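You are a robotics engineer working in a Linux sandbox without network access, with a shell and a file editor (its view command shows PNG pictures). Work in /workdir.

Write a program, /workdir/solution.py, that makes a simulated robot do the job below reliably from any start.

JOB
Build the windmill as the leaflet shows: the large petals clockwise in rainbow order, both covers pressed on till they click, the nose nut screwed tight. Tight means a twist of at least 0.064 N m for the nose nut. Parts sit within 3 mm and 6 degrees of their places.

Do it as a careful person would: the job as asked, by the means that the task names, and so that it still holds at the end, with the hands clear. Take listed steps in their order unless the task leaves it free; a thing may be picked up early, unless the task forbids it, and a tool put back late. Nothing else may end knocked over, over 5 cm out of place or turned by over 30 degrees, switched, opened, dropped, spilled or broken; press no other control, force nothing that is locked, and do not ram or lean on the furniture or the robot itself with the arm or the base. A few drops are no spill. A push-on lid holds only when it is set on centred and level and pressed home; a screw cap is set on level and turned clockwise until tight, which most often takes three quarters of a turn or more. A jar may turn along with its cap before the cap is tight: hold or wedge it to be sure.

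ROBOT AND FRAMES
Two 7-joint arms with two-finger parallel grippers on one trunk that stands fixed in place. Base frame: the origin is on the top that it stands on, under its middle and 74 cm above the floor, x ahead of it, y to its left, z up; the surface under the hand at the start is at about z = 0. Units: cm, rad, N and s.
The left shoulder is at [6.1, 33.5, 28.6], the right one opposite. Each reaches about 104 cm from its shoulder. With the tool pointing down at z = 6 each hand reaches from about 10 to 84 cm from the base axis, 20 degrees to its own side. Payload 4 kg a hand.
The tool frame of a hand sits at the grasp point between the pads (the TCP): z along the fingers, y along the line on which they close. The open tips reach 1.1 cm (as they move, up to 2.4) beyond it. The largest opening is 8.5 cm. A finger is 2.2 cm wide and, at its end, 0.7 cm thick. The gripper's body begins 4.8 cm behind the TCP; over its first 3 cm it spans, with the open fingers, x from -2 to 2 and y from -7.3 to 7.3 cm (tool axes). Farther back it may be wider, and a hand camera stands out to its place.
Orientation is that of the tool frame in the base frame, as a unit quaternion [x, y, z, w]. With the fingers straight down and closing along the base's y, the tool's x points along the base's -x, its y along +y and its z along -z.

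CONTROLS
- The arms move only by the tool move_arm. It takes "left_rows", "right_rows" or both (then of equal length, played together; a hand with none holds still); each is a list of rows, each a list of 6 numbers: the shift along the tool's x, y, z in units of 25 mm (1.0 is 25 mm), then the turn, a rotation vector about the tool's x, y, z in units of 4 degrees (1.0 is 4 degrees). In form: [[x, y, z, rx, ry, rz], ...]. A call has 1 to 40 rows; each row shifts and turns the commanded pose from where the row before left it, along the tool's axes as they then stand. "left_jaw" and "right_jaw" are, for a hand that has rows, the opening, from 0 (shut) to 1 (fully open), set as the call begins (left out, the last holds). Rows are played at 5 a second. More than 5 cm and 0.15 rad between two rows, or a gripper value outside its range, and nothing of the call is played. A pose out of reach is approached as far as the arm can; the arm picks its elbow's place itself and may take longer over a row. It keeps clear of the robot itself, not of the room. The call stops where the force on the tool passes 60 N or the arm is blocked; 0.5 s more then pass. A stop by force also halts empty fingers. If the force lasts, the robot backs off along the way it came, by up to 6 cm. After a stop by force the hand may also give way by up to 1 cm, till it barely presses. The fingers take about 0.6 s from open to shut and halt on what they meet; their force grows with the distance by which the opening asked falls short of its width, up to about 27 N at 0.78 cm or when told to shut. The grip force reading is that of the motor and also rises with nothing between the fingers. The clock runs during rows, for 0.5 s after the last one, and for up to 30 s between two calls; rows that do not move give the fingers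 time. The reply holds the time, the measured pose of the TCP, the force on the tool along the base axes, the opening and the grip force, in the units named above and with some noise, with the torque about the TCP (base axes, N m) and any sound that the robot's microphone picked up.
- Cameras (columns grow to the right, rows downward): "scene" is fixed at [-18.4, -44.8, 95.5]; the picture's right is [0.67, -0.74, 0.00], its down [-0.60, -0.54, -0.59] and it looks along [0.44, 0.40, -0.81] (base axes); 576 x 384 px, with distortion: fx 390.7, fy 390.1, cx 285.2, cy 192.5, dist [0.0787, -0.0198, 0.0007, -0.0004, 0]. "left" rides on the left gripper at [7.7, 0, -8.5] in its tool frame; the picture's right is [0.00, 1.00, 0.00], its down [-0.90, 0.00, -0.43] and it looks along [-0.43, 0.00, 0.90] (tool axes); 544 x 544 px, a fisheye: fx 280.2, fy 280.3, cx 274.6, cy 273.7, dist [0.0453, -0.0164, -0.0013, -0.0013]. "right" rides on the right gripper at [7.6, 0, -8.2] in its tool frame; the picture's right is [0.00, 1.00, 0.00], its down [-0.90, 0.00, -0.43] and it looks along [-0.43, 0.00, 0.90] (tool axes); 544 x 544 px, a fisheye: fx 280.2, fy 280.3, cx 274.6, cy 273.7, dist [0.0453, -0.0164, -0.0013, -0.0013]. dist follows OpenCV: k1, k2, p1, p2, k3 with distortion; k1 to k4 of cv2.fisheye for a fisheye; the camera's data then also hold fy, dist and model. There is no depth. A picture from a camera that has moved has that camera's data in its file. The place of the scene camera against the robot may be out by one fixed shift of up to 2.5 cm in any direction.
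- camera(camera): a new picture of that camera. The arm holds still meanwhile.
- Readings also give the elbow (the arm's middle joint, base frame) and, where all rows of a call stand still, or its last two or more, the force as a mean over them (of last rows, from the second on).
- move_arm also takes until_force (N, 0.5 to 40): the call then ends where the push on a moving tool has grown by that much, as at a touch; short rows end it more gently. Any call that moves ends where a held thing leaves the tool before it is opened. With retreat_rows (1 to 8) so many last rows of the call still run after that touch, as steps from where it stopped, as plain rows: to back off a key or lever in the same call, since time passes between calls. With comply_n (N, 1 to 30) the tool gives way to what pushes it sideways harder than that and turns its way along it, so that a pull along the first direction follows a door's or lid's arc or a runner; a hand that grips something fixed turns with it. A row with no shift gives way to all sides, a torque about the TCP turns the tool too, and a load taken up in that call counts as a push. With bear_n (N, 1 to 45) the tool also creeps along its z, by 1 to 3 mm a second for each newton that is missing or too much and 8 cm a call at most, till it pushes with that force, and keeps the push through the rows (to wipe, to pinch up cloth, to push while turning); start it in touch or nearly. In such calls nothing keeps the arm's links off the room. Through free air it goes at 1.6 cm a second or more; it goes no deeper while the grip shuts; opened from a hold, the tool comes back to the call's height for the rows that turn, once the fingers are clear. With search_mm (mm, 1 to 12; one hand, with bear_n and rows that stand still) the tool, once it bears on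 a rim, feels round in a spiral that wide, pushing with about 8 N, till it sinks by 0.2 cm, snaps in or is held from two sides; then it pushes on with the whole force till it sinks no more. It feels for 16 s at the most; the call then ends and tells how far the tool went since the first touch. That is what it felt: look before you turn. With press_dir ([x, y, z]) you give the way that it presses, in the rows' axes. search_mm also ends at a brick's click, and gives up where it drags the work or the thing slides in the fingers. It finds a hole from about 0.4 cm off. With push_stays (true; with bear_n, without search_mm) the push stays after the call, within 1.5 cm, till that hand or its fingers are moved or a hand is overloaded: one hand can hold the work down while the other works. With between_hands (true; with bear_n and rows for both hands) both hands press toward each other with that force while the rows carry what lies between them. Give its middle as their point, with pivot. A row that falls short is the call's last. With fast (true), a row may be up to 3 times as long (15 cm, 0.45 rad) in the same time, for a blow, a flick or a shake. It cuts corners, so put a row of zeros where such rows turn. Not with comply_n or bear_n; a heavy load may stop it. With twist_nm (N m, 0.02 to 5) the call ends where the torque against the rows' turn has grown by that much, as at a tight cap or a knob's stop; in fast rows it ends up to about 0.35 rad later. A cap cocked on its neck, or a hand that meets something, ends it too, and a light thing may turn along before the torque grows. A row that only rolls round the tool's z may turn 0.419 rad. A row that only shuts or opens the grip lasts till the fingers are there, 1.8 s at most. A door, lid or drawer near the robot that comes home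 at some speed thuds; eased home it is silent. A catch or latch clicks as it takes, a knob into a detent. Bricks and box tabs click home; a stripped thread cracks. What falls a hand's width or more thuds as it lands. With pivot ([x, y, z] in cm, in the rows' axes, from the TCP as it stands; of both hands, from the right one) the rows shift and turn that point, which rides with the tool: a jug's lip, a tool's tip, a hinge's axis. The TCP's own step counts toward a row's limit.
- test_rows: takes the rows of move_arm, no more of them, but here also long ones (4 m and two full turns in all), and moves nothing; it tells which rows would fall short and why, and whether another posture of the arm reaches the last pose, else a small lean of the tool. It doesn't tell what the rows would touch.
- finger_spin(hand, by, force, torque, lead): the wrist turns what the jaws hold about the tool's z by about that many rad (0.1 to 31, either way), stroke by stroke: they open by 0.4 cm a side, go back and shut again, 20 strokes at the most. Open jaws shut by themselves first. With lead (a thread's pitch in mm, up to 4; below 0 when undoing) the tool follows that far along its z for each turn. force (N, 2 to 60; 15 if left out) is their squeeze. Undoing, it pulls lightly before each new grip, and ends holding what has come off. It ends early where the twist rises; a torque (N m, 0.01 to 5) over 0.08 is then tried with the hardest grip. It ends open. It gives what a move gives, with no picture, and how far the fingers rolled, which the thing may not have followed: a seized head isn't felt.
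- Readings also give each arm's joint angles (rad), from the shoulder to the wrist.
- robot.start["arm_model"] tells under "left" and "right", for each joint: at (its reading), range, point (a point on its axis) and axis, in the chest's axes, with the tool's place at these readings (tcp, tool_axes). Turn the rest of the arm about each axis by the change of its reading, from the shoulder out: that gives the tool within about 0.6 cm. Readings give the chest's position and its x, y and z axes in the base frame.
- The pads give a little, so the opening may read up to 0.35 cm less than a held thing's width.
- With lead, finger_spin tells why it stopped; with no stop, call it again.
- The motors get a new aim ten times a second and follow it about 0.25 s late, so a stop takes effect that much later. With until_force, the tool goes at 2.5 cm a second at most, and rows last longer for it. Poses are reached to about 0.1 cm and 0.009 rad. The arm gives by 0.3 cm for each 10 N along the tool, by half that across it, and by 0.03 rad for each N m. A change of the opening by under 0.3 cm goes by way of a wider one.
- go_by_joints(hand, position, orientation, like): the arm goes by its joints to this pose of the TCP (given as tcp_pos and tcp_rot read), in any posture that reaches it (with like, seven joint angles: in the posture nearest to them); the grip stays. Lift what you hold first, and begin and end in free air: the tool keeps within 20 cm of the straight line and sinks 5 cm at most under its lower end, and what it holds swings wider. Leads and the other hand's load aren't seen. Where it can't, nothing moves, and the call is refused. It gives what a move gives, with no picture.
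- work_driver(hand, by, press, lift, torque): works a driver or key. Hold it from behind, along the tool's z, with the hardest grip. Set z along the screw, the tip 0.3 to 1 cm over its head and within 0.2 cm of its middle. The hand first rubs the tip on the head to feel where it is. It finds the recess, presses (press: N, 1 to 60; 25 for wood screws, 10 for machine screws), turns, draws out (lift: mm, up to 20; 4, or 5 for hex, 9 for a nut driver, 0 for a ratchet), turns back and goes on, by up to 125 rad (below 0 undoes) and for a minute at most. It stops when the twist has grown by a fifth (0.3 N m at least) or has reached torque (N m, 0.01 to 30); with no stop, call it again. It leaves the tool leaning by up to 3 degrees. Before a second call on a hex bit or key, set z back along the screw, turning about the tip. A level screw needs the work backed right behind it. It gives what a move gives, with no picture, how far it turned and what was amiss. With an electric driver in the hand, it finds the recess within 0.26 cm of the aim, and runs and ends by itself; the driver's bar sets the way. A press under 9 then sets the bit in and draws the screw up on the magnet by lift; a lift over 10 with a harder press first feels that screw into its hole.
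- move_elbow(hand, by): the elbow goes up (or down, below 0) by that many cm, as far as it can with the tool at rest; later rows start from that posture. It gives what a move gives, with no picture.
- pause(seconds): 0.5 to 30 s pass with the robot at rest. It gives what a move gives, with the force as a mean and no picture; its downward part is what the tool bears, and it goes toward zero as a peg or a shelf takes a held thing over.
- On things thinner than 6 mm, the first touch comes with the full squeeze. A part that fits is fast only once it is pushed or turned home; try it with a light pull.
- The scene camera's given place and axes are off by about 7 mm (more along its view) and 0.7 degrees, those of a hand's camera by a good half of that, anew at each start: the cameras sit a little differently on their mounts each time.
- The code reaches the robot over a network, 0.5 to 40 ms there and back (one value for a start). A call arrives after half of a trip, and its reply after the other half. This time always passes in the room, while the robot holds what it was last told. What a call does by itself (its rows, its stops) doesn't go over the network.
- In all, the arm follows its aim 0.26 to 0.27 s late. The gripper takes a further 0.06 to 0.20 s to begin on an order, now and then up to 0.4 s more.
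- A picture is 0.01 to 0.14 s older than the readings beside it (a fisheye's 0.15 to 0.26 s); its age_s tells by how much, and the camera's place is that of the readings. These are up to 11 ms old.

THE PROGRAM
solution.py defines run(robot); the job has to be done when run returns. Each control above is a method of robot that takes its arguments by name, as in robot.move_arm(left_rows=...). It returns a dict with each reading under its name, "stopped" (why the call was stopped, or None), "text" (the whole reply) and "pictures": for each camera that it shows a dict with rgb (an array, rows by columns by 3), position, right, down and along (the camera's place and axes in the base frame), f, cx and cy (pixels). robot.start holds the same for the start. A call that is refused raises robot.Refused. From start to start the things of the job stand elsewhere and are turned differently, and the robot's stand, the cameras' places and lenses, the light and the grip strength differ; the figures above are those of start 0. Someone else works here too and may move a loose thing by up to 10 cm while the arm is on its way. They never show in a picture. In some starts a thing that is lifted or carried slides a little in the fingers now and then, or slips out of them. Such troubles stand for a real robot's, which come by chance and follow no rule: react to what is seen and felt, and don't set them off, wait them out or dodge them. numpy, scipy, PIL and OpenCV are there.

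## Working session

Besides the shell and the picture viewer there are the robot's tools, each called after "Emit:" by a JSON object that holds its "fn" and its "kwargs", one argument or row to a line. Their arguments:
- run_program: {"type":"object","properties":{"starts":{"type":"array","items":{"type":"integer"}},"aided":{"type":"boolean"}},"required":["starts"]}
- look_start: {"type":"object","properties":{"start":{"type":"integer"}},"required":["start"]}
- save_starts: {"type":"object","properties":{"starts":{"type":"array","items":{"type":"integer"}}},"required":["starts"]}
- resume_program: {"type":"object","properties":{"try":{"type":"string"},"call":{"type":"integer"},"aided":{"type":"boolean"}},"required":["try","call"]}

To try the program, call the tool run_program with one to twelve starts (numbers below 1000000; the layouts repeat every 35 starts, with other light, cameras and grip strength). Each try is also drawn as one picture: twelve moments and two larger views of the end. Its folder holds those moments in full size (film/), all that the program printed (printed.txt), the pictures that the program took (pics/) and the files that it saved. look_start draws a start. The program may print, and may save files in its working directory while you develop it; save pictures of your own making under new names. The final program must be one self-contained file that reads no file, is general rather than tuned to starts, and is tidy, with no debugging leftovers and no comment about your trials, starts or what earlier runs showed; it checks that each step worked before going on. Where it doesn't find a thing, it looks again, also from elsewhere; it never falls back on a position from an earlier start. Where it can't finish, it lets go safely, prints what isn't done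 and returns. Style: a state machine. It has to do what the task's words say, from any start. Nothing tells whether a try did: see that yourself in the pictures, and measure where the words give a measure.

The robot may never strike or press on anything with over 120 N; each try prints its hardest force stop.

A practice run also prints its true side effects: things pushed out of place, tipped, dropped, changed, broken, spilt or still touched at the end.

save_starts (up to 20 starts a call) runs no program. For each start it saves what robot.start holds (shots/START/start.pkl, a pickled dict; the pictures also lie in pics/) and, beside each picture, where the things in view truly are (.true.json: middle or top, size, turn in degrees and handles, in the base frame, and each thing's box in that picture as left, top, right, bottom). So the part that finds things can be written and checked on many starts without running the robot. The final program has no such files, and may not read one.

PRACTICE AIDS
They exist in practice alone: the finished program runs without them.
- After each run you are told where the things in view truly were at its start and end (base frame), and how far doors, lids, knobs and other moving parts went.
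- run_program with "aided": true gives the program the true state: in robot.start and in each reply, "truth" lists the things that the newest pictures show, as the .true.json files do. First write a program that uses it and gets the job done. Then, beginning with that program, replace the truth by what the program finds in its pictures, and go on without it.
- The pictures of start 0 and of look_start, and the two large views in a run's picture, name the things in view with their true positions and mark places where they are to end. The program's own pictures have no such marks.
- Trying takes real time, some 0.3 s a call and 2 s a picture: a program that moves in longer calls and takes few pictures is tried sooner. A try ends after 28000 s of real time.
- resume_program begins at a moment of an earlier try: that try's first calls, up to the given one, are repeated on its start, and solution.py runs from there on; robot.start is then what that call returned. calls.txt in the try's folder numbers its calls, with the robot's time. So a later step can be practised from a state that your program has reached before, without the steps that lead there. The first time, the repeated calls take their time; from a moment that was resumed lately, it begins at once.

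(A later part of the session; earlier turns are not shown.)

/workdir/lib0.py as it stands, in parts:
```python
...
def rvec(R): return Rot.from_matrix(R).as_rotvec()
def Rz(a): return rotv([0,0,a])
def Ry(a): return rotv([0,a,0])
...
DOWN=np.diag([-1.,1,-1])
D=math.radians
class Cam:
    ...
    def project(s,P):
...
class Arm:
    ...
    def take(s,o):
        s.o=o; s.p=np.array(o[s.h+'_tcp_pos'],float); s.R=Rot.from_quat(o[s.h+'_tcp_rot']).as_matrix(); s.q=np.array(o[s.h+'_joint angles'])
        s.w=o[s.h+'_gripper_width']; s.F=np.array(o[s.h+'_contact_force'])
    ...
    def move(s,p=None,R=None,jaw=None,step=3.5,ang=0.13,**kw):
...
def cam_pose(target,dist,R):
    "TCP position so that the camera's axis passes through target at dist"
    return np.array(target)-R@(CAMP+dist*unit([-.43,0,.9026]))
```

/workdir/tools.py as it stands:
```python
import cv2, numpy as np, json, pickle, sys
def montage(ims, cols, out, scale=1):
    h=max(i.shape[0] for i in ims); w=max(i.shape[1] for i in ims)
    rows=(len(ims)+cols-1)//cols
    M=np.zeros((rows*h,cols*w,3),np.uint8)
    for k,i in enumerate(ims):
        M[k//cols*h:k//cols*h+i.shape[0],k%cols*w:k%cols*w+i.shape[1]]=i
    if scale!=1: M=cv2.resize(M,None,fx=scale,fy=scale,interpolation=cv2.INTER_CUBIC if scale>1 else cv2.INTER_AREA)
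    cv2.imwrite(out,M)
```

Emit:
{"fn": "run_program", "kwargs": {
  "starts": [1]
}}

```text
start 1: the program ran to its end; ended at 16 s after 20 calls; force stops 0; side effects: none; picture: runs/004_start1/film.png
truly, at the start (base frame, cm): axle collar middle [29.2, 5.3, 0.7], turned 5.0 degrees; large hub middle [24.6, 36.9, 2.0], turned -83.0 degrees; large petal middle [44.8, 2.8, 1.2], turned 9.0 degrees; large petal middle [25.7, -40.7, 1.2], turned 161.0 degrees; large petal middle [9.9, -12.2, 1.2], turned 110.0 degrees; large petal middle [45.6, 28.9, 1.2], turned -171.0 degrees; large petal middle [29.8, -18.9, 1.2], turned 18.0 degrees; large petal middle [12.5, 12.7, 1.2], turned -80.0 degrees; small hub middle [32.4, -55.6, 2.0], turned -167.0 degrees; small petal middle [60.6, -27.4, 1.4], turned 51.0 degrees; small petal middle [49.1, -19.1, 2.0], turned -87.0 degrees; small petal middle [25.5, -5.5, 1.4], turned -74.0 degrees; large hub cover middle [38.6, 46.0, 0.8], turned -54.0 degrees; small hub cover middle [57.3, -43.1, 0.8], turned 119.0 degrees; nose nut middle [47.0, -33.9, 0.9], turned -33.0 degrees; leaflet middle [63.9, 20.8, 13.3], turned -89.0 degrees
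truly, at the end (base frame, cm): axle collar middle [29.2, 5.3, 0.7], turned 5.0 degrees; large hub middle [24.6, 36.9, 2.0], turned -83.0 degrees; large petal middle [44.8, 2.8, 1.2], turned 9.0 degrees; large petal middle [25.7, -40.7, 1.2], turned 161.0 degrees; large petal middle [9.9, -12.2, 1.2], turned 110.0 degrees; large petal middle [45.6, 28.9, 1.2], turned -171.0 degrees; large petal middle [29.8, -18.9, 1.2], turned 18.0 degrees; large petal middle [12.5, 12.7, 1.2], turned -80.0 degrees; small hub middle [32.4, -55.6, 2.0], turned -167.0 degrees; small petal middle [60.6, -27.4, 1.4], turned 51.0 degrees; small petal middle [49.1, -19.1, 2.0], turned -87.0 degrees; small petal middle [25.5, -5.5, 1.4], turned -74.0 degrees; large hub cover middle [38.6, 46.0, 0.8], turned -54.0 degrees; small hub cover middle [57.3, -43.1, 0.8], turned 119.0 degrees; nose nut middle [47.0, -33.9, 0.9], turned -33.0 degrees; leaflet middle [63.9, 20.8, 13.3], turned -89.0 degrees
[0.0, 1.0, 0.0], [0.0, 0.0, 1.0]]
head pan, tilt: [-0.04, 1.108]
[]
t: 12.5
left_tcp_pos: [54.7, 10.82, 17.28]
left_tcp_rot: [0.002, 0.906, 0.0, 0.423]
left_contact_force: [0.2, 0.6, -0.3]
left_torque: [-0.03, 0.02, 0.01]
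left_gripper_width: 8.52
left_grasp_force: 0.0
left_joint angles: [0.183, 0.635, -0.749, 2.187, 1.948, 0.983, 0.759]
left_elbow: [30.22, 29.32, 62.73]
right_tcp_pos: [49.77, -38.62, 27.29]
right_tcp_rot: [0.0, 1.0, 0.0, 0.001]
right_contact_force: [-0.8, -0.2, 0.4]
right_torque: [0.0, -0.03, 0.01]
right_gripper_width: 8.55
right_grasp_force: 0.1
right_joint angles: [0.564, 0.483, 1.07, 1.573, -0.431, 1.342, -2.587]
right_elbow: [23.31, -22.77, 65.34]
left joints allow a turn about the tool's z of: [2.443, -4.189]
chest position: [-0.0, 0.01, 28.58]
chest axes: [[1.0, 0.0, 0.0], [0.0, 1.0, 0.0], [0.0, 0.0, 1.0]]
head pan, tilt: [-0.04, 1.108]
[]
t: 14.4
left_tcp_pos: [54.65, 20.71, 17.33]
left_tcp_rot: [0.002, 0.906, 0.0, 0.423]
left_contact_force: [0.8, 0.2, -0.1]
left_torque: [0.0, -0.04, -0.01]
left_gripper_width: 8.52
left_grasp_force: 0.0
left_joint angles: [-0.093, 0.552, -0.731, 2.36, 2.213, 0.855, 0.66]
left_elbow: [27.66, 35.75, 64.81]
right_tcp_pos: [49.77, -38.61, 27.29]
right_tcp_rot: [0.0, 1.0, 0.0, 0.001]
right_contact_force: [-0.5, -0.5, -0.4]
right_torque: [0.01, 0.0, 0.01]
right_gripper_width: 8.55
right_grasp_force: 0.0
right_joint angles: [0.564, 0.483, 1.07, 1.573, -0.433, 1.342, -2.587]
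right_elbow: [23.31, -22.77, 65.34]
left joints allow a turn about the tool's z of: [3.316, -4.363]
chest position: [-0.0, 0.01, 28.58]
chest axes: [[1.0, 0.0, 0.0], [0.0, 1.0, 0.0], [0.0, 0.0, 1.0]]
head pan, tilt: [-0.04, 1.108]
[]
t: 15.5
left_tcp_pos: [54.52, 30.66, 17.25]
left_tcp_rot: [0.002, 0.906, 0.0, 0.423]
left_contact_force: [1.0, 0.6, -0.5]
left_torque: [-0.03, -0.02, -0.08]
left_gripper_width: 8.52
left_grasp_force: 0.1
left_joint angles: [-0.469, 0.52, -0.737, 2.447, 2.578, 0.721, 0.595]
left_elbow: [24.12, 42.73, 65.38]
right_tcp_pos: [49.77, -38.6, 27.28]
right_tcp_rot: [0.0, 1.0, 0.0, 0.001]
right_contact_force: [-0.9, 0.2, 0.3]
right_torque: [-0.02, 0.01, -0.01]
right_gripper_width: 8.55
right_grasp_force: 0.0
right_joint angles: [0.564, 0.483, 1.068, 1.573, -0.433, 1.344, -2.587]
right_elbow: [23.31, -22.77, 65.34]
left joints allow a turn about the tool's z of: [2.967, -4.712]
chest position: [-0.0, 0.01, 28.58]
chest axes: [[1.0, 0.0001, 0.0], [-0.0001, 1.0, 0.0], [0.0, 0.0, 1.0]]
head pan, tilt: [-0.04, 1.108]
[]
```

```bash
cd /workdir; ls runs/004_start1 runs/004_start1/pics; cat runs/004_start1/calls.txt | cut -c1-200| head; python3 -c "
from tools import *
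import glob
f=sorted(glob.glob('runs/004_start1/pics/*left.png'))
print(f)
im=cv2.imread(f[1]); cv2.imwrite('tmp/m.png',cv2.resize(im[::-1,::-1],None,fx=2.5,fy=2.5,interpolation=cv2.INTER_CUBIC))
"
```

```text
runs/004_start1:
calls.txt
film
film.png
pics
printed.txt
solution.py

runs/004_start1/pics:
000_left.json
000_left.png
000_right.json
000_right.png
000_scene.json
000_scene.png
002_left.json
002_left.png
004_left.json
004_left.png
007_left.json
007_left.png
009_left.json
009_left.png
011_left.json
011_left.png
013_left.json
013_left.png
016_left.json
016_left.png
018_left.json
018_left.png
020_left.json
020_left.png
022_left.json
022_left.png
1 2.9 s move_arm
2 2.9 s camera
3 4.7 s move_arm
4 4.7 s camera
5 5.8 s move_arm
6 5.8 s camera
7 7.0 s move_arm
8 7.0 s camera
9 8.3 s move_arm
10 8.3 s camera
['runs/004_start1/pics/000_left.png', 'runs/004_start1/pics/002_left.png', 'runs/004_start1/pics/004_left.png', 'runs/004_start1/pics/007_left.png', 'runs/004_start1/pics/009_left.png', 'runs/004_start1/pics/011_left.png', 'runs/004_start1/pics/013_left.png', 'runs/004_start1/pics/016_left.png', 'runs/004_start1/pics/018_left.png', 'runs/004_start1/pics/020_left.png', 'runs/004_start1/pics/022_left.png']
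```

View /workdir/tmp/m.png

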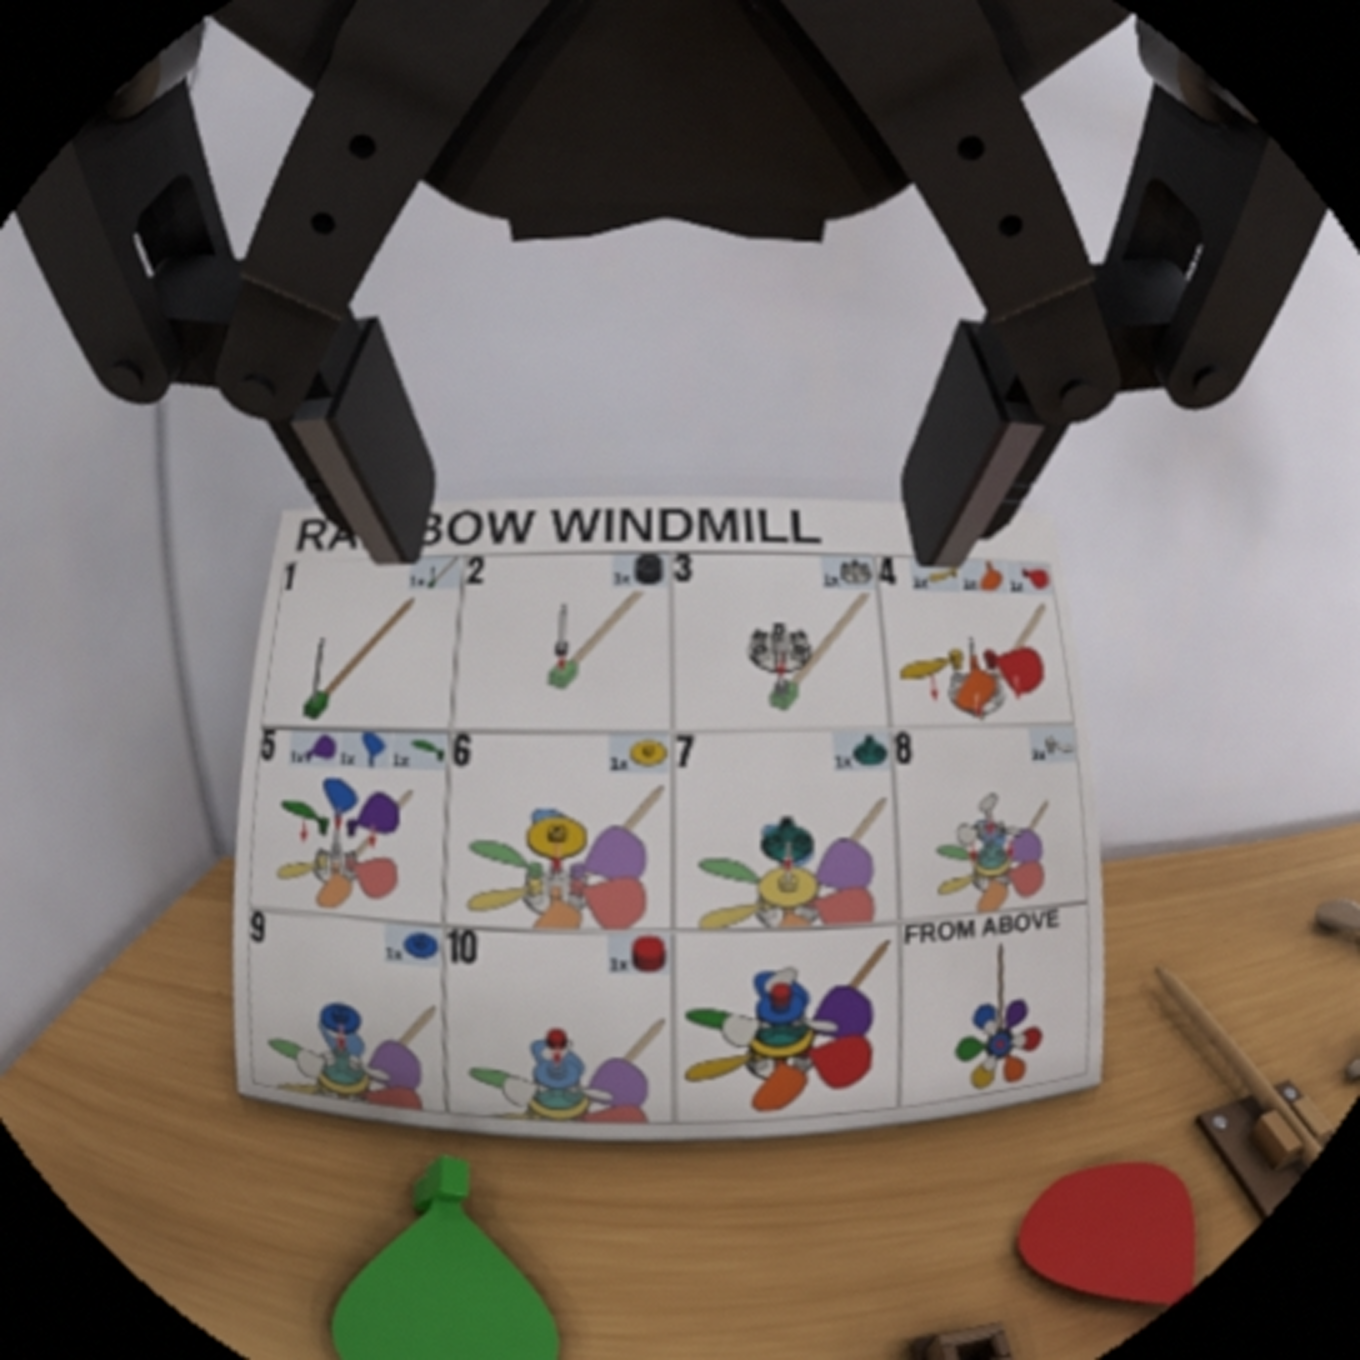

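```bash
cd /workdir; python3 -c "
from tools import *
from lib0 import *
import glob
f=sorted(glob.glob('runs/004_start1/pics/*left.png'))
ims=[]
for k in [2,4,5,7,8,10]:
    c=Cam(json.load(open(f[k][:-3]+'json'))); im=cv2.imread(f[k])
    u,v=np.meshgrid(np.linspace(.62,-.62,900),np.linspace(.2,-.62,600))
    P=c.pos+np.stack([u,v,np.ones_like(u)],-1)@c.R.T
    m=c.project(P).astype(np.float32)
    ims.append(cv2.remap(im,m[...,0],m[...,1],cv2.INTER_CUBIC))
montage(ims,2,'tmp/m.png')
"
```

```text
(no output)
```

View /workdir/tmp/m.png

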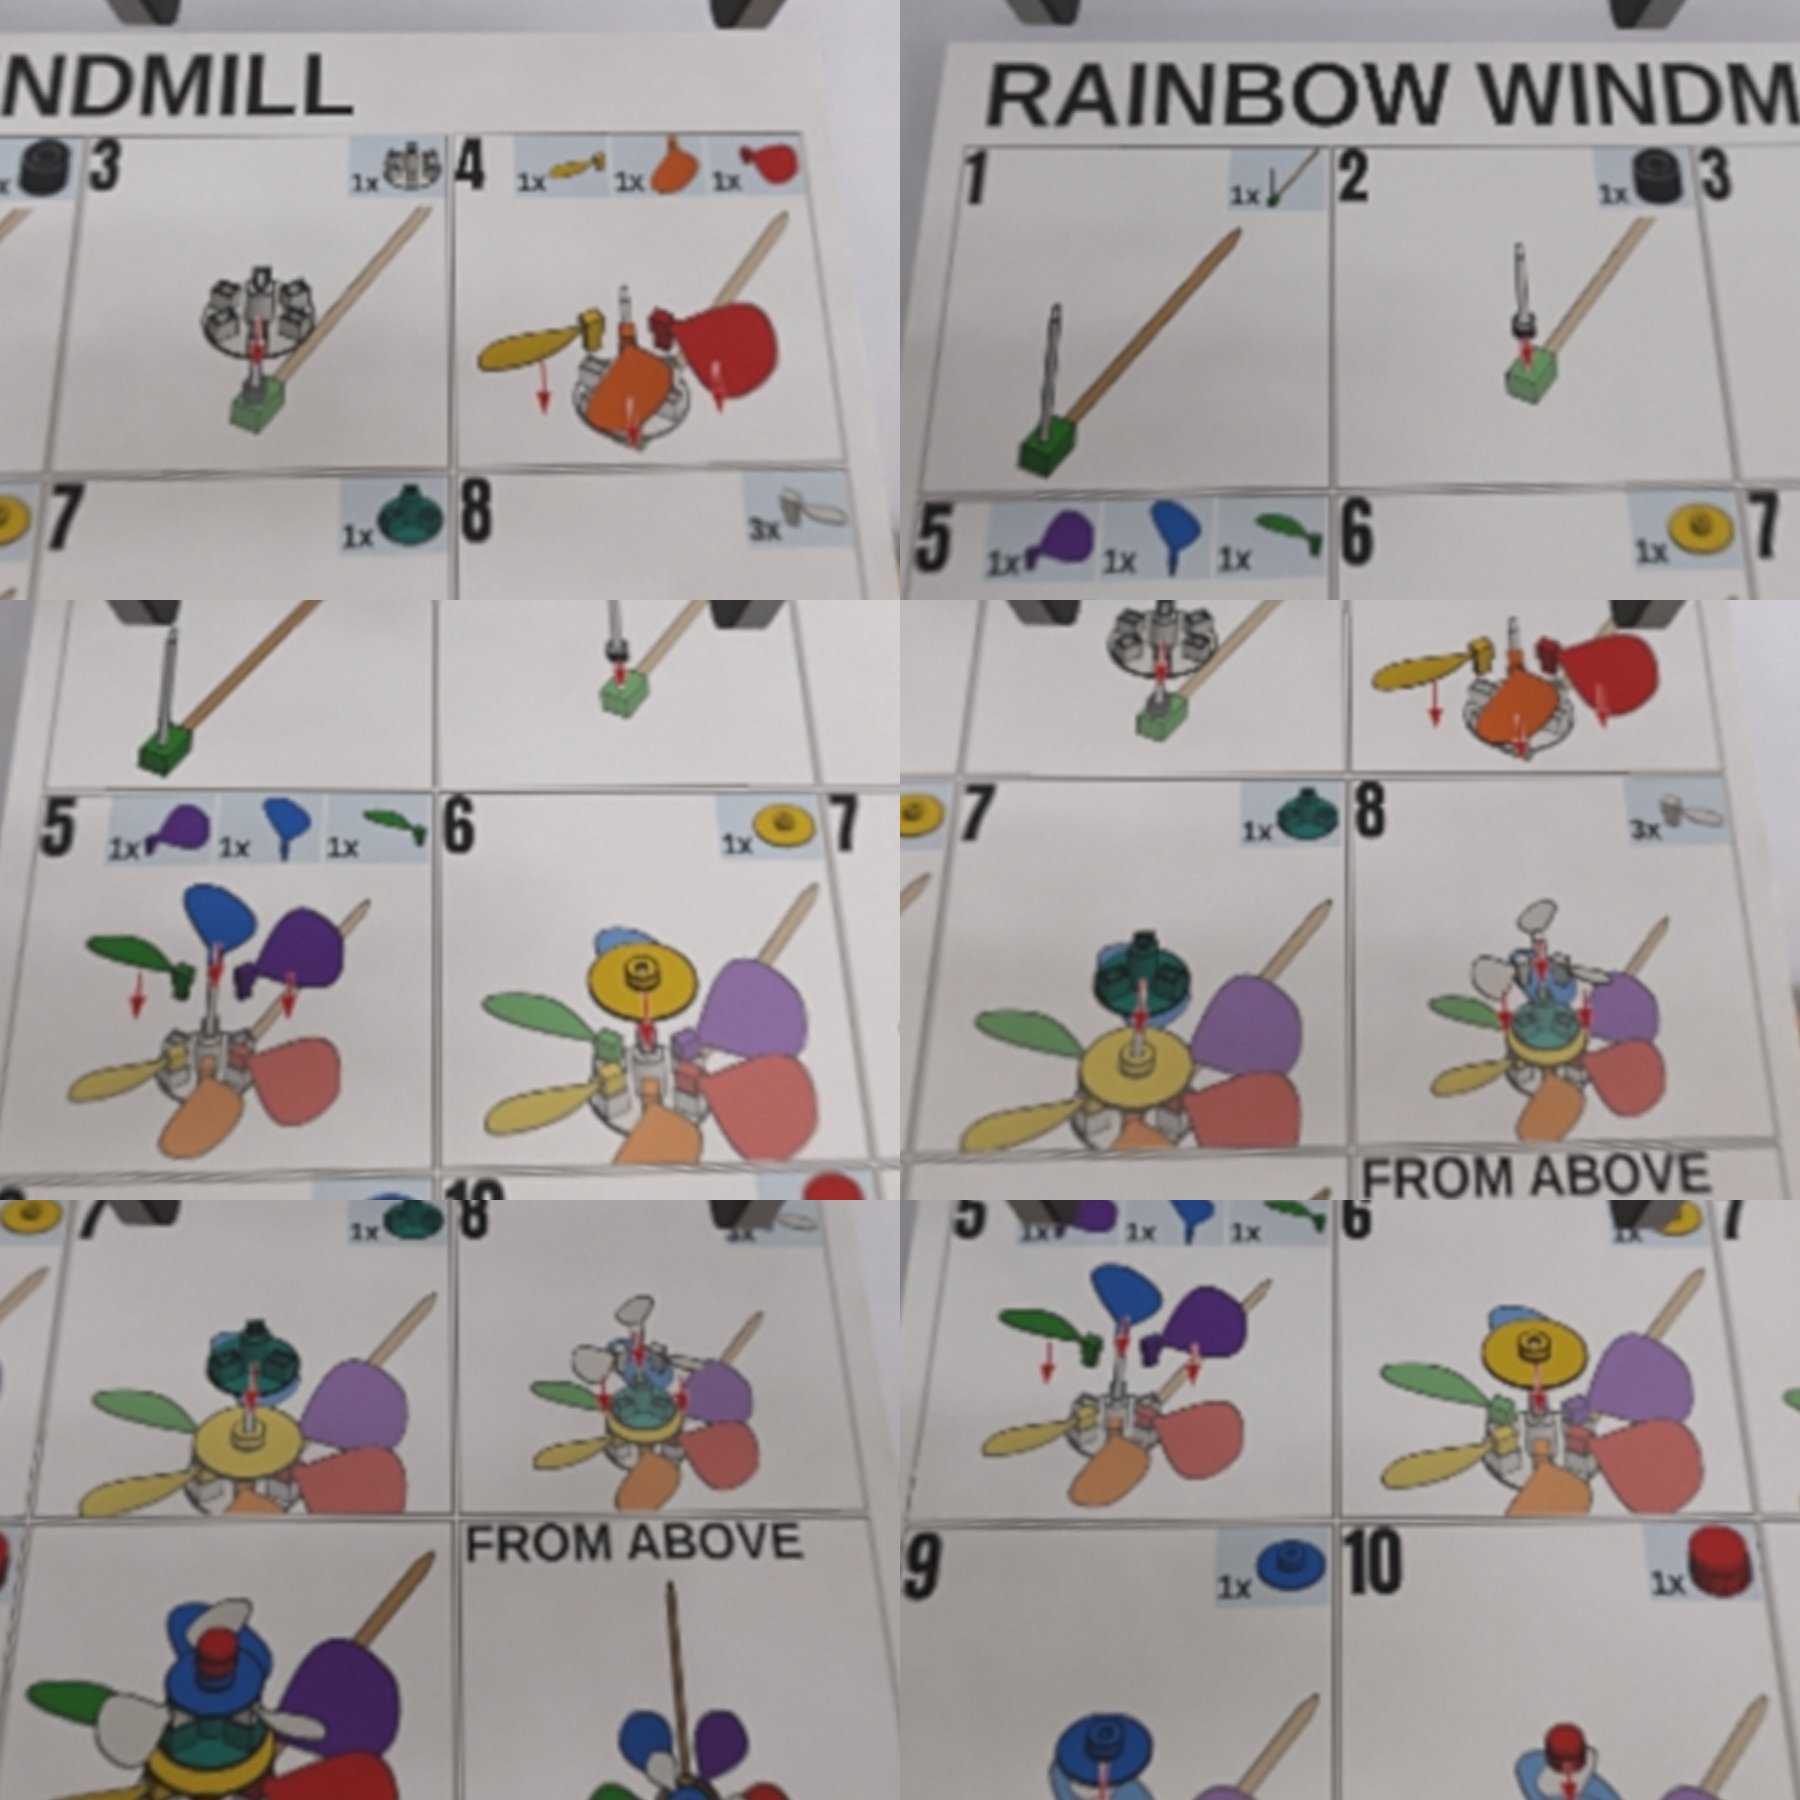

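```bash
cd /workdir; cat > ex2.py <<'EOF'
import json
def run(robot):
    L=Arm(robot,'left'); R=Arm(robot,'right')
    log=[]
    def views(A,name,t,lst):
        first=True
        for yaw,tilt,dist in lst:
            Rt=Rz(D(yaw))@Ry(-D(tilt))@DOWN
            p=cam_pose(t,dist,Rt)
            if first:
                A.move([A.pc[0],A.pc[1],26]); A.move([p[0],p[1],26],Rt); first=False
            A.move(p,Rt); 
            o=A.r.pause(seconds=0.5); A.take(o)
            pic=A.pic()
            log.append(dict(name=name,hand=A.h,pic=pic,p=A.p,R=A.R,q=A.q,cmd=(p,Rt)))
            print(name,yaw,tilt,np.round(A.p-p,2),np.round(rvec(Rt.T@A.R),3),A.q)
    std=[(0,-25,14),(0,0,14),(0,35,14),(-50,35,14),(-90,10,14),(-140,10,14),(-180,0,14)]
    views(L,'lhub',[19.7,33.6,3.0],[(0,-25,15),(0,0,14),(50,0,14),(90,0,14),(90,40,14),(140,40,14),(180,40,14),(180,0,14)])
    views(L,'lcover',[32.6,48.1,0.8],[(90,-25,15),(90,0,14),(90,45,14),(45,45,14),(0,0,14)])
    views(L,'green',[38.2,32,1.2],[(0,-25,15),(0,0,14),(0,40,14),(50,40,14),(90,40,14),(90,0,14),(0,0,14),(-50,40,14),(-90,40,14),(-90,0,14)])
    views(L,'nut',[14.3,20.1,0.9],[(-90,0,14),(-120,0,14),(-160,40,13),(-160,-25,15)])
    views(L,'rack',[33.6,15,1.0],[(-90,0,14),(-90,-25,15),(-90,30,15),(-30,30,15),(0,0,15)])
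    L.move([L.pc[0],L.pc[1],26]); L.move([35,40,30],DOWN)
    views(R,'yellow',[41.9,-22,2.9],[(0,-25,15),(0,0,14),(0,40,14),(45,40,14),(90,40,15),(90,0,14),(135,0,14)])
    views(R,'spetal',[53.9,-16.3,1.4],[(90,0,14),(90,45,14),(45,45,14),(0,40,14),(0,-25,15),(-60,0,14)])
    views(R,'spetal2',[59.1,-31.5,1.4],[(-60,0,14),(-60,45,14),(0,45,14),(50,45,14),(90,45,14),(130,45,14),(90,-25,15)])
    views(R,'shub',[16.1,-41.2,3],[(90,-25,15),(90,0,14),(90,40,14),(130,40,14),(170,40,14)])
    views(R,'scover',[29.9,-36.7,0.8],[(90,-25,15),(90,0,14),(90,45,14)])
    views(R,'collar',[25.2,1.9,0.7],[(45,0,14),(45,-15,15),(45,35,14)])
    views(R,'axle',[34.2,-3,13],[(45,50,18),(0,50,18),(0,0,16),(90,0,16),(90,50,18)])
    views(R,'axlebase',[34.2,-3,6],[(90,40,22),(45,40,22),(0,40,22)])
    pickle.dump(log,open('log.pkl','wb'))
EOF
cat lib0.py ex2.py > solution.py
```

```text
(no output)
```

Emit:
{"fn": "run_program", "kwargs": {
  "starts": [0]
}}

```text
start 0: the program ran to its end; ended at 273 s after 241 calls; force stops 1, the hardest at 81 N; side effects: none; picture: runs/005_start0/film.png
truly, at the start (base frame, cm): axle collar middle [25.2, 1.9, 0.7], turned 125.0 degrees; large hub middle [19.7, 33.6, 2.0], turned 82.0 degrees; large petal middle [41.2, 7.5, 1.2], turned -170.0 degrees; large petal middle [8.4, -14.9, 1.2], turned 14.0 degrees; large petal middle [41.9, -26.6, 2.9], turned -90.0 degrees; large petal middle [36.2, 29.1, 1.2], turned -125.0 degrees; large petal middle [30.4, -18.0, 2.3], turned -74.0 degrees; large petal middle [17.5, 5.1, 1.2], turned 80.0 degrees; small hub middle [16.1, -41.2, 2.0], turned -1.0 degrees; small petal middle [41.6, -13.5, 1.4], turned 106.0 degrees; small petal middle [59.1, -31.5, 1.4], turned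 138.0 degrees; small petal middle [53.9, -16.3, 1.4], turned -124.0 degrees; large hub cover middle [32.6, 48.1, 0.8], turned 79.0 degrees; small hub cover middle [29.9, -36.7, 0.8], turned -118.0 degrees; nose nut middle [14.3, 20.1, 0.9], turned 147.0 degrees; windmill stick middle [47.1, -3.0, 8.0], turned -90.0 degrees
truly, at the end (base frame, cm): axle collar middle [25.2, 1.9, 0.7], turned 125.0 degrees; large hub middle [13.7, 30.9, 2.0], turned 85.0 degrees; large petal middle [41.2, 7.5, 1.2], turned -170.0 degrees; large petal middle [8.4, -14.9, 1.2], turned 14.0 degrees; large petal middle [41.9, -26.6, 2.9], turned -90.0 degrees; large petal middle [36.2, 29.1, 1.2], turned -125.0 degrees; large petal middle [30.4, -18.0, 2.3], turned -74.0 degrees; large petal middle [17.5, 5.1, 1.2], turned 80.0 degrees; small hub middle [16.1, -41.2, 2.0], turned -1.0 degrees; small petal middle [41.6, -13.5, 1.4], turned 106.0 degrees; small petal middle [59.1, -31.5, 1.4], turned 138.0 degrees; small petal middle [53.9, -16.3, 1.4], turned -124.0 degrees; large hub cover middle [32.6, 48.1, 0.8], turned 79.0 degrees; small hub cover middle [29.9, -36.7, 0.8], turned -118.0 degrees; nose nut middle [14.3, 20.1, 0.9], turned 147.0 degrees; windmill stick middle [47.1, -3.0, 8.0], turned -90.0 degrees
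 [-0.246  1.155 -0.915  1.822  1.192  1.724 -0.01 ]
spetal2 50 45 [-0.58  1.02  0.01] [-0.037 -0.003 -0.028] [-0.887  0.998 -0.726  1.955  2.33  -0.255  2.182]
spetal2 90 45 [-0.7   0.93  0.01] [-0.034 -0.005 -0.03 ] [-0.583  1.075 -0.387  1.347  2.716 -1.122  2.208]
spetal2 130 45 [-0.81  0.97  0.09] [-0.03  -0.003 -0.036] [-0.25   1.326 -0.117  0.621  2.8   -1.843  2.519]
spetal2 90 -25 [-0.9   0.94  0.02] [ 0.022 -0.007 -0.041] [ 0.831  1.049  0.93   1.489  2.721 -0.976  1.667]
shub 90 -25 [8.06 1.25 8.32] [ 0.018 -0.003 -0.042] [ 1.288  1.391  2.395  2.532  2.412 -1.412  3.06 ]
shub 90 0 [8.35 1.32 8.25] [-0.008 -0.003 -0.048] [ 1.04   0.665  2.023  2.489  2.475 -1.094  3.053]
shub 90 40 [8.59 1.3  8.27] [-0.034 -0.007 -0.034] [-0.607  0.487  0.48   2.161  2.644 -1.281  3.06 ]
shub 130 40 [8.58 1.31 8.23] [-0.029 -0.005 -0.038] [-0.525  0.543  0.11   1.972  2.958 -1.332  3.065]
shub 170 40 [8.36 0.84 8.24] [ 0.279 -0.008  0.338] [-4.870e-01  5.570e-01 -2.000e-03  1.941e+00  3.060e+00 -1.346e+00
  3.058e+00]
scover 90 -25 [10.41 -5.02  8.42] [-0.192 -0.001  0.39 ] [ 0.967  0.909  1.37   1.965  2.62  -1.066  1.744]
scover 90 0 [ 9.75 -4.86  8.13] [-0.01  -0.004  0.435] [ 0.646  0.6    1.236  2.117  2.428 -0.953  2.133]
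scover 90 45 [ 8.37 -4.46  8.12] [0.304 0.003 0.314] [-0.347  0.733  0.82   2.098  2.101 -1.463  2.979]
collar 45 0 [26.44 -7.01  8.18] [-0.008  0.003  0.436] [ 0.949  0.819  0.752  1.389  2.56  -1.164  0.225]
collar 45 -15 [26.59 -7.32  8.19] [-0.118  0.003  0.423] [ 0.794  1.004  0.703  0.965  2.578 -1.609  0.127]
collar 45 35 [25.72 -6.01  8.23] [0.244 0.007 0.36 ] [0.888 0.483 0.291 2.136 2.316 0.058 0.517]
axle 45 50 [21.96 -7.58  8.33] [0.329 0.002 0.284] [ 2.707 -0.164  2.302  2.335  2.581  0.209  0.607]
axle 0 50 [23.76 -8.4   8.18] [0.182 0.012 0.158] [ 3.061 -0.836  1.642  2.058  1.653  1.672  0.969]
axle 0 0 [ 23.45 -10.2    8.06] [-0.006  0.002  0.237] [ 2.951 -1.058  1.538  1.107  1.11   1.815  1.922]
axle 90 0 [ 23.71 -10.15   8.16] [-0.003 -0.006  0.563] [ 3.014 -1.232  1.189  1.114  1.407  2.046  3.056]
axle 90 50 [20.07 -9.1   8.18] [ 0.425 -0.007  0.365] [ 2.335 -1.62   0.883  2.04   1.499  1.349  2.885]
axlebase 90 40 [18.62 -8.58  7.85] [ 0.359 -0.005  0.432] [ 2.327 -1.587  0.963  2.042  1.466  1.433  2.887]
axlebase 45 40 [20.91 -5.78  8.12] [ 0.351 -0.003  0.436] [ 2.676 -1.14   1.223  2.314  1.721  1.592  1.443]
axlebase 0 40 [24.29 -7.79  8.25] [0.173 0.007 0.228] [ 3.061 -0.857  1.676  2.028  1.536  1.569  0.953]
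```

```bash
cd /workdir; ls runs; cat runs/005*/printed.txt
```

```text
003_start1
004_start1
005_start0
lhub 0 -25 [-0.07  0.21 -0.41] [ 0.002 -0.001  0.   ] [-0.464  0.614 -0.583  2.316  0.396  0.787  2.688]
lhub 0 0 [ 0.71  0.08 -0.24] [0.002 0.198 0.   ] [-0.496  0.431 -0.586  2.531  0.475  0.492  2.625]
lhub 50 0 [0.8  0.   0.07] [-0.151  0.129  0.003] [-0.901  0.656 -1.145  2.529  0.873  0.744  1.278]
STOP stopped in row 2 (left hand): the arm was blocked (upper arm on something outside); the commanded pose is now the measured one
lhub 90 0 [ 1.73 -0.21  0.31] [-0.193  0.058  0.63 ] [-0.974  0.81  -1.353  2.527  0.965  0.925  1.026]
STOP stopped in row 1 (left hand): the arm was blocked (upper arm on something outside); the commanded pose is now the measured one
lhub 90 40 [1.95 3.46 0.68] [0.039 0.697 0.671] [-0.967  0.763 -1.342  2.531  0.956  0.913  1.037]
STOP stopped in row 2 (left hand): the arm was blocked (upper arm on something outside); the commanded pose is now the measured one
lhub 140 40 [0.87 1.92 0.99] [0.328 0.467 1.439] [-0.892  0.833 -1.436  2.531  0.981  1.016  0.815]
lhub 180 40 [-0.08 -0.03  0.01] [ 0.003 -0.002  0.003] [-0.478  0.812 -0.654  2.166  0.394  1.068 -0.508]
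lhub 180 0 [ 1.25  0.   -0.03] [ 0.006 -0.289 -0.002] [-0.588  0.501 -0.738  2.532  0.543  0.597 -0.644]
STOP stopped in row 12 (left hand): the arm was blocked (upper arm on something outside); the commanded pose is now the measured one
STOP stopped in row 3 (left hand): the arm was blocked (upper arm on something outside); the commanded pose is now the measured one
lcover 90 -25 [ 3.01 -3.24 15.1 ] [-0.166 -0.124 -0.383] [-1.257  0.653 -1.002  1.723  0.272  1.342  1.407]
lcover 90 0 [ 0.03  0.09 -0.18] [-0.    -0.003 -0.006] [-1.094  0.646 -0.726  2.257  0.878  0.548  1.243]
lcover 90 45 [ 0.01  0.11 -0.  ] [-0.001  0.002 -0.001] [ 0.262  0.791 -0.061  2.412  1.333  0.81  -0.096]
lcover 45 45 [ 1.08 -0.43 -0.01] [-0.429  0.001 -0.429] [-0.016  0.894 -0.494  2.527  1.564  1.148 -0.288]
lcover 0 0 [-1.82 -1.73 -0.13] [-0.531 -0.646 -1.304] [-0.15   0.963 -0.682  2.534  1.567  1.309 -0.29 ]
green 0 -25 [ 7.65 16.19  5.04] [ 0.065 -0.641 -1.408] [-0.749  0.81  -0.991  1.895  1.189  1.117  0.927]
green 0 0 [ 9.1  14.83  3.87] [-0.531 -0.644 -1.304] [-0.316  0.876 -0.749  2.018  1.454  1.351  0.398]
green 0 40 [11.91 12.59  2.42] [-1.218 -0.602 -0.687] [ 0.216  1.246 -0.344  1.88   1.445  1.744 -0.007]
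green 50 40 [12.51 14.03  1.94] [-0.722 -0.82  -1.1  ] [ 0.168  1.258 -0.229  1.344  1.038  1.78  -0.243]
green 90 40 [11.96 14.86  2.58] [-0.347 -0.538 -1.413] [ 0.012  1.154 -0.237  1.178  0.771  1.735 -0.562]
green 90 0 [ 9.01 12.44  2.61] [ 0.639 -0.538 -1.302] [ 0.038  0.75  -0.244  2.075  1.309  0.988 -1.168]
green 0 0 [ 9.09 14.96  3.68] [-0.529 -0.644 -1.304] [-0.089  0.761 -0.387  2.026  1.344  1.082  0.447]
green -50 40 [10.24 12.12  1.89] [-1.479 -0.002 -0.465] [ 0.333  1.236 -0.117  2.431  1.946  1.597  0.138]
green -90 40 [ 9.4  11.99  1.96] [-1.749  0.392 -0.833] [-0.106  1.34  -0.543  2.532  2.164  2.049  0.529]
green -90 0 [12.32 15.72  3.06] [-0.809  0.393 -1.765] [-0.365  0.993 -0.887  1.953  1.508  1.504  1.478]
STOP stopped in row 2 (left hand): the force on the tool passed its limit at 81 N (the readings are from after the stop); the commanded pose is now the measured one
nut -90 0 [51.24 -0.26  9.73] [-0.788  0.351 -1.763] [ 0.3    1.168 -0.799  0.908  1.314  1.805  1.915]
nut -120 0 [10.1  -0.34  1.76] [-0.125  0.14  -0.45 ] [ 0.058  0.997 -1.497  2.532  1.292  1.253  2.286]
nut -160 40 [ 8.81 -2.04  2.22] [-0.466  0.783 -1.065] [ 0.03   0.99  -1.503  2.532  1.293  1.234  2.328]
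nut -160 -25 [12.48 -3.69 -0.65] [ 0.768  0.779 -0.871] [ 0.827  1.386 -0.773  1.634  0.794  1.888  2.58 ]
rack -90 0 [ 2.78 16.63 11.65] [-0.619  0.576 -1.115] [0.836 0.483 0.093 2.138 0.721 1.105 2.257]
rack -90 -25 [ 4.38 18.02 11.53] [-0.092  0.573 -1.277] [0.668 0.744 0.108 1.73  0.482 1.477 2.525]
rack -90 30 [ 0.43 14.01 11.87] [-1.066  0.674 -0.72 ] [ 0.693  0.314 -0.363  2.527  1.145  1.03   1.662]
rack -30 30 [ 2.11 13.79 10.62] [-1.325 -0.152 -0.569] [ 0.998  0.799 -0.126  2.239  0.946  1.372  0.614]
rack 0 0 [ 1.02 15.89 12.32] [-0.671 -0.562 -1.157] [ 0.67   0.494 -0.066  2.058  0.689  1.264  0.723]
yellow 0 -25 [ 0.1   0.33 -0.09] [-0.002  0.001  0.002] [-0.278  1.07  -0.955  1.491  0.6    1.381  2.365]
yellow 0 0 [ 0.13  0.06 -0.09] [-0.004  0.002  0.002] [-0.34   0.789 -0.948  1.988  0.876  0.841  2.03 ]
yellow 0 40 [ 0.8   0.   -0.02] [ 0.001  0.193 -0.003] [-0.115  0.688 -0.855  2.529  2.018  0.829  0.672]
yellow 45 40 [0.43 1.1  0.05] [0.434 0.178 0.637] [-0.279  0.873 -1.15   2.531  1.936  1.08   0.806]
yellow 90 40 [-0.42  2.37 -0.24] [0.837 0.147 1.243] [-0.408  1.197 -1.501  2.531  1.866  1.457  1.025]
yellow 90 0 [ 3.24 -1.25 -1.02] [-0.16   0.145  1.493] [-0.449  1.3   -1.466  1.744  1.131  1.485  1.974]
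yellow 135 0 [ 3.95  0.25 -1.03] [-0.217 -0.006  1.491] [-0.424  1.389 -1.574  1.749  1.203  1.592  2.679]
spetal 90 0 [ -2.34 -18.62  -2.41] [-0.157  0.148  1.491] [-0.621  1.325 -1.36   1.571  1.166  1.491  2.34 ]
spetal 90 45 [ -5.93 -15.28  -1.7 ] [0.943 0.151 1.167] [-0.878  1.339 -1.353  2.482  2.215  1.267  1.433]
spetal 45 45 [ -4.18 -14.5   -1.74] [1.05  0.217 1.06 ] [-0.283  1.248 -1.204  2.196  1.761  1.689  0.599]
spetal 0 40 [ -2.7  -15.53  -1.9 ] [1.073 0.161 1.043] [-0.108  1.234 -1.004  1.59   1.278  1.735  0.429]
spetal 0 -25 [ -7.14 -20.32  -1.97] [-0.499  0.152  1.415] [-0.923  1.452 -1.443  1.522  0.956  1.401  1.091]
spetal -60 0 [ -6.25 -16.54  -1.64] [ 0.209 -0.047  1.488] [-0.628  1.11  -1.117  1.688  0.962  1.248 -0.183]
spetal2 -60 0 [-25.91  -7.62   0.91] [ 0.21  -0.05   1.491] [-0.983  0.941 -1.215  2.136  0.97   1.114 -0.222]
spetal2 -60 45 [-21.32  -8.73   0.64] [ 1.201 -0.048  0.905] [-0.318  1.23  -0.833  1.513  0.766  1.813 -0.173]
STOP stopped in row 8 (right hand): the arm was blocked (hand on something outside); the commanded pose is now the measured one
spetal2 0 45 [-15.45  -9.93   0.33] [ 1.372 -0.022  1.262] [-0.246  1.155 -0.915  1.822  1.192  1.724 -0.01 ]
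spetal2 50 45 [-0.58  1.02  0.01] [-0.037 -0.003 -0.028] [-0.887  0.998 -0.726  1.955  2.33  -0.255  2.182]
spetal2 90 45 [-0.7   0.93  0.01] [-0.034 -0.005 -0.03 ] [-0.583  1.075 -0.387  1.347  2.716 -1.122  2.208]
spetal2 130 45 [-0.81  0.97  0.09] [-0.03  -0.003 -0.036] [-0.25   1.326 -0.117  0.621  2.8   -1.843  2.519]
spetal2 90 -25 [-0.9   0.94  0.02] [ 0.022 -0.007 -0.041] [ 0.831  1.049  0.93   1.489  2.721 -0.976  1.667]
shub 90 -25 [8.06 1.25 8.32] [ 0.018 -0.003 -0.042] [ 1.288  1.391  2.395  2.532  2.412 -1.412  3.06 ]
shub 90 0 [8.35 1.32 8.25] [-0.008 -0.003 -0.048] [ 1.04   0.665  2.023  2.489  2.475 -1.094  3.053]
shub 90 40 [8.59 1.3  8.27] [-0.034 -0.007 -0.034] [-0.607  0.487  0.48   2.161  2.644 -1.281  3.06 ]
shub 130 40 [8.58 1.31 8.23] [-0.029 -0.005 -0.038] [-0.525  0.543  0.11   1.972  2.958 -1.332  3.065]
shub 170 40 [8.36 0.84 8.24] [ 0.279 -0.008  0.338] [-4.870e-01  5.570e-01 -2.000e-03  1.941e+00  3.060e+00 -1.346e+00
  3.058e+00]
scover 90 -25 [10.41 -5.02  8.42] [-0.192 -0.001  0.39 ] [ 0.967  0.909  1.37   1.965  2.62  -1.066  1.744]
scover 90 0 [ 9.75 -4.86  8.13] [-0.01  -0.004  0.435] [ 0.646  0.6    1.236  2.117  2.428 -0.953  2.133]
scover 90 45 [ 8.37 -4.46  8.12] [0.304 0.003 0.314] [-0.347  0.733  0.82   2.098  2.101 -1.463  2.979]
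collar 45 0 [26.44 -7.01  8.18] [-0.008  0.003  0.436] [ 0.949  0.819  0.752  1.389  2.56  -1.164  0.225]
collar 45 -15 [26.59 -7.32  8.19] [-0.118  0.003  0.423] [ 0.794  1.004  0.703  0.965  2.578 -1.609  0.127]
collar 45 35 [25.72 -6.01  8.23] [0.244 0.007 0.36 ] [0.888 0.483 0.291 2.136 2.316 0.058 0.517]
axle 45 50 [21.96 -7.58  8.33] [0.329 0.002 0.284] [ 2.707 -0.164  2.302  2.335  2.581  0.209  0.607]
axle 0 50 [23.76 -8.4   8.18] [0.182 0.012 0.158] [ 3.061 -0.836  1.642  2.058  1.653  1.672  0.969]
axle 0 0 [ 23.45 -10.2    8.06] [-0.006  0.002  0.237] [ 2.951 -1.058  1.538  1.107  1.11   1.815  1.922]
axle 90 0 [ 23.71 -10.15   8.16] [-0.003 -0.006  0.563] [ 3.014 -1.232  1.189  1.114  1.407  2.046  3.056]
axle 90 50 [20.07 -9.1   8.18] [ 0.425 -0.007  0.365] [ 2.335 -1.62   0.883  2.04   1.499  1.349  2.885]
axlebase 90 40 [18.62 -8.58  7.85] [ 0.359 -0.005  0.432] [ 2.327 -1.587  0.963  2.042  1.466  1.433  2.887]
axlebase 45 40 [20.91 -5.78  8.12] [ 0.351 -0.003  0.436] [ 2.676 -1.14   1.223  2.314  1.721  1.592  1.443]
axlebase 0 40 [24.29 -7.79  8.25] [0.173 0.007 0.228] [ 3.061 -0.857  1.676  2.028  1.536  1.569  0.953]
```

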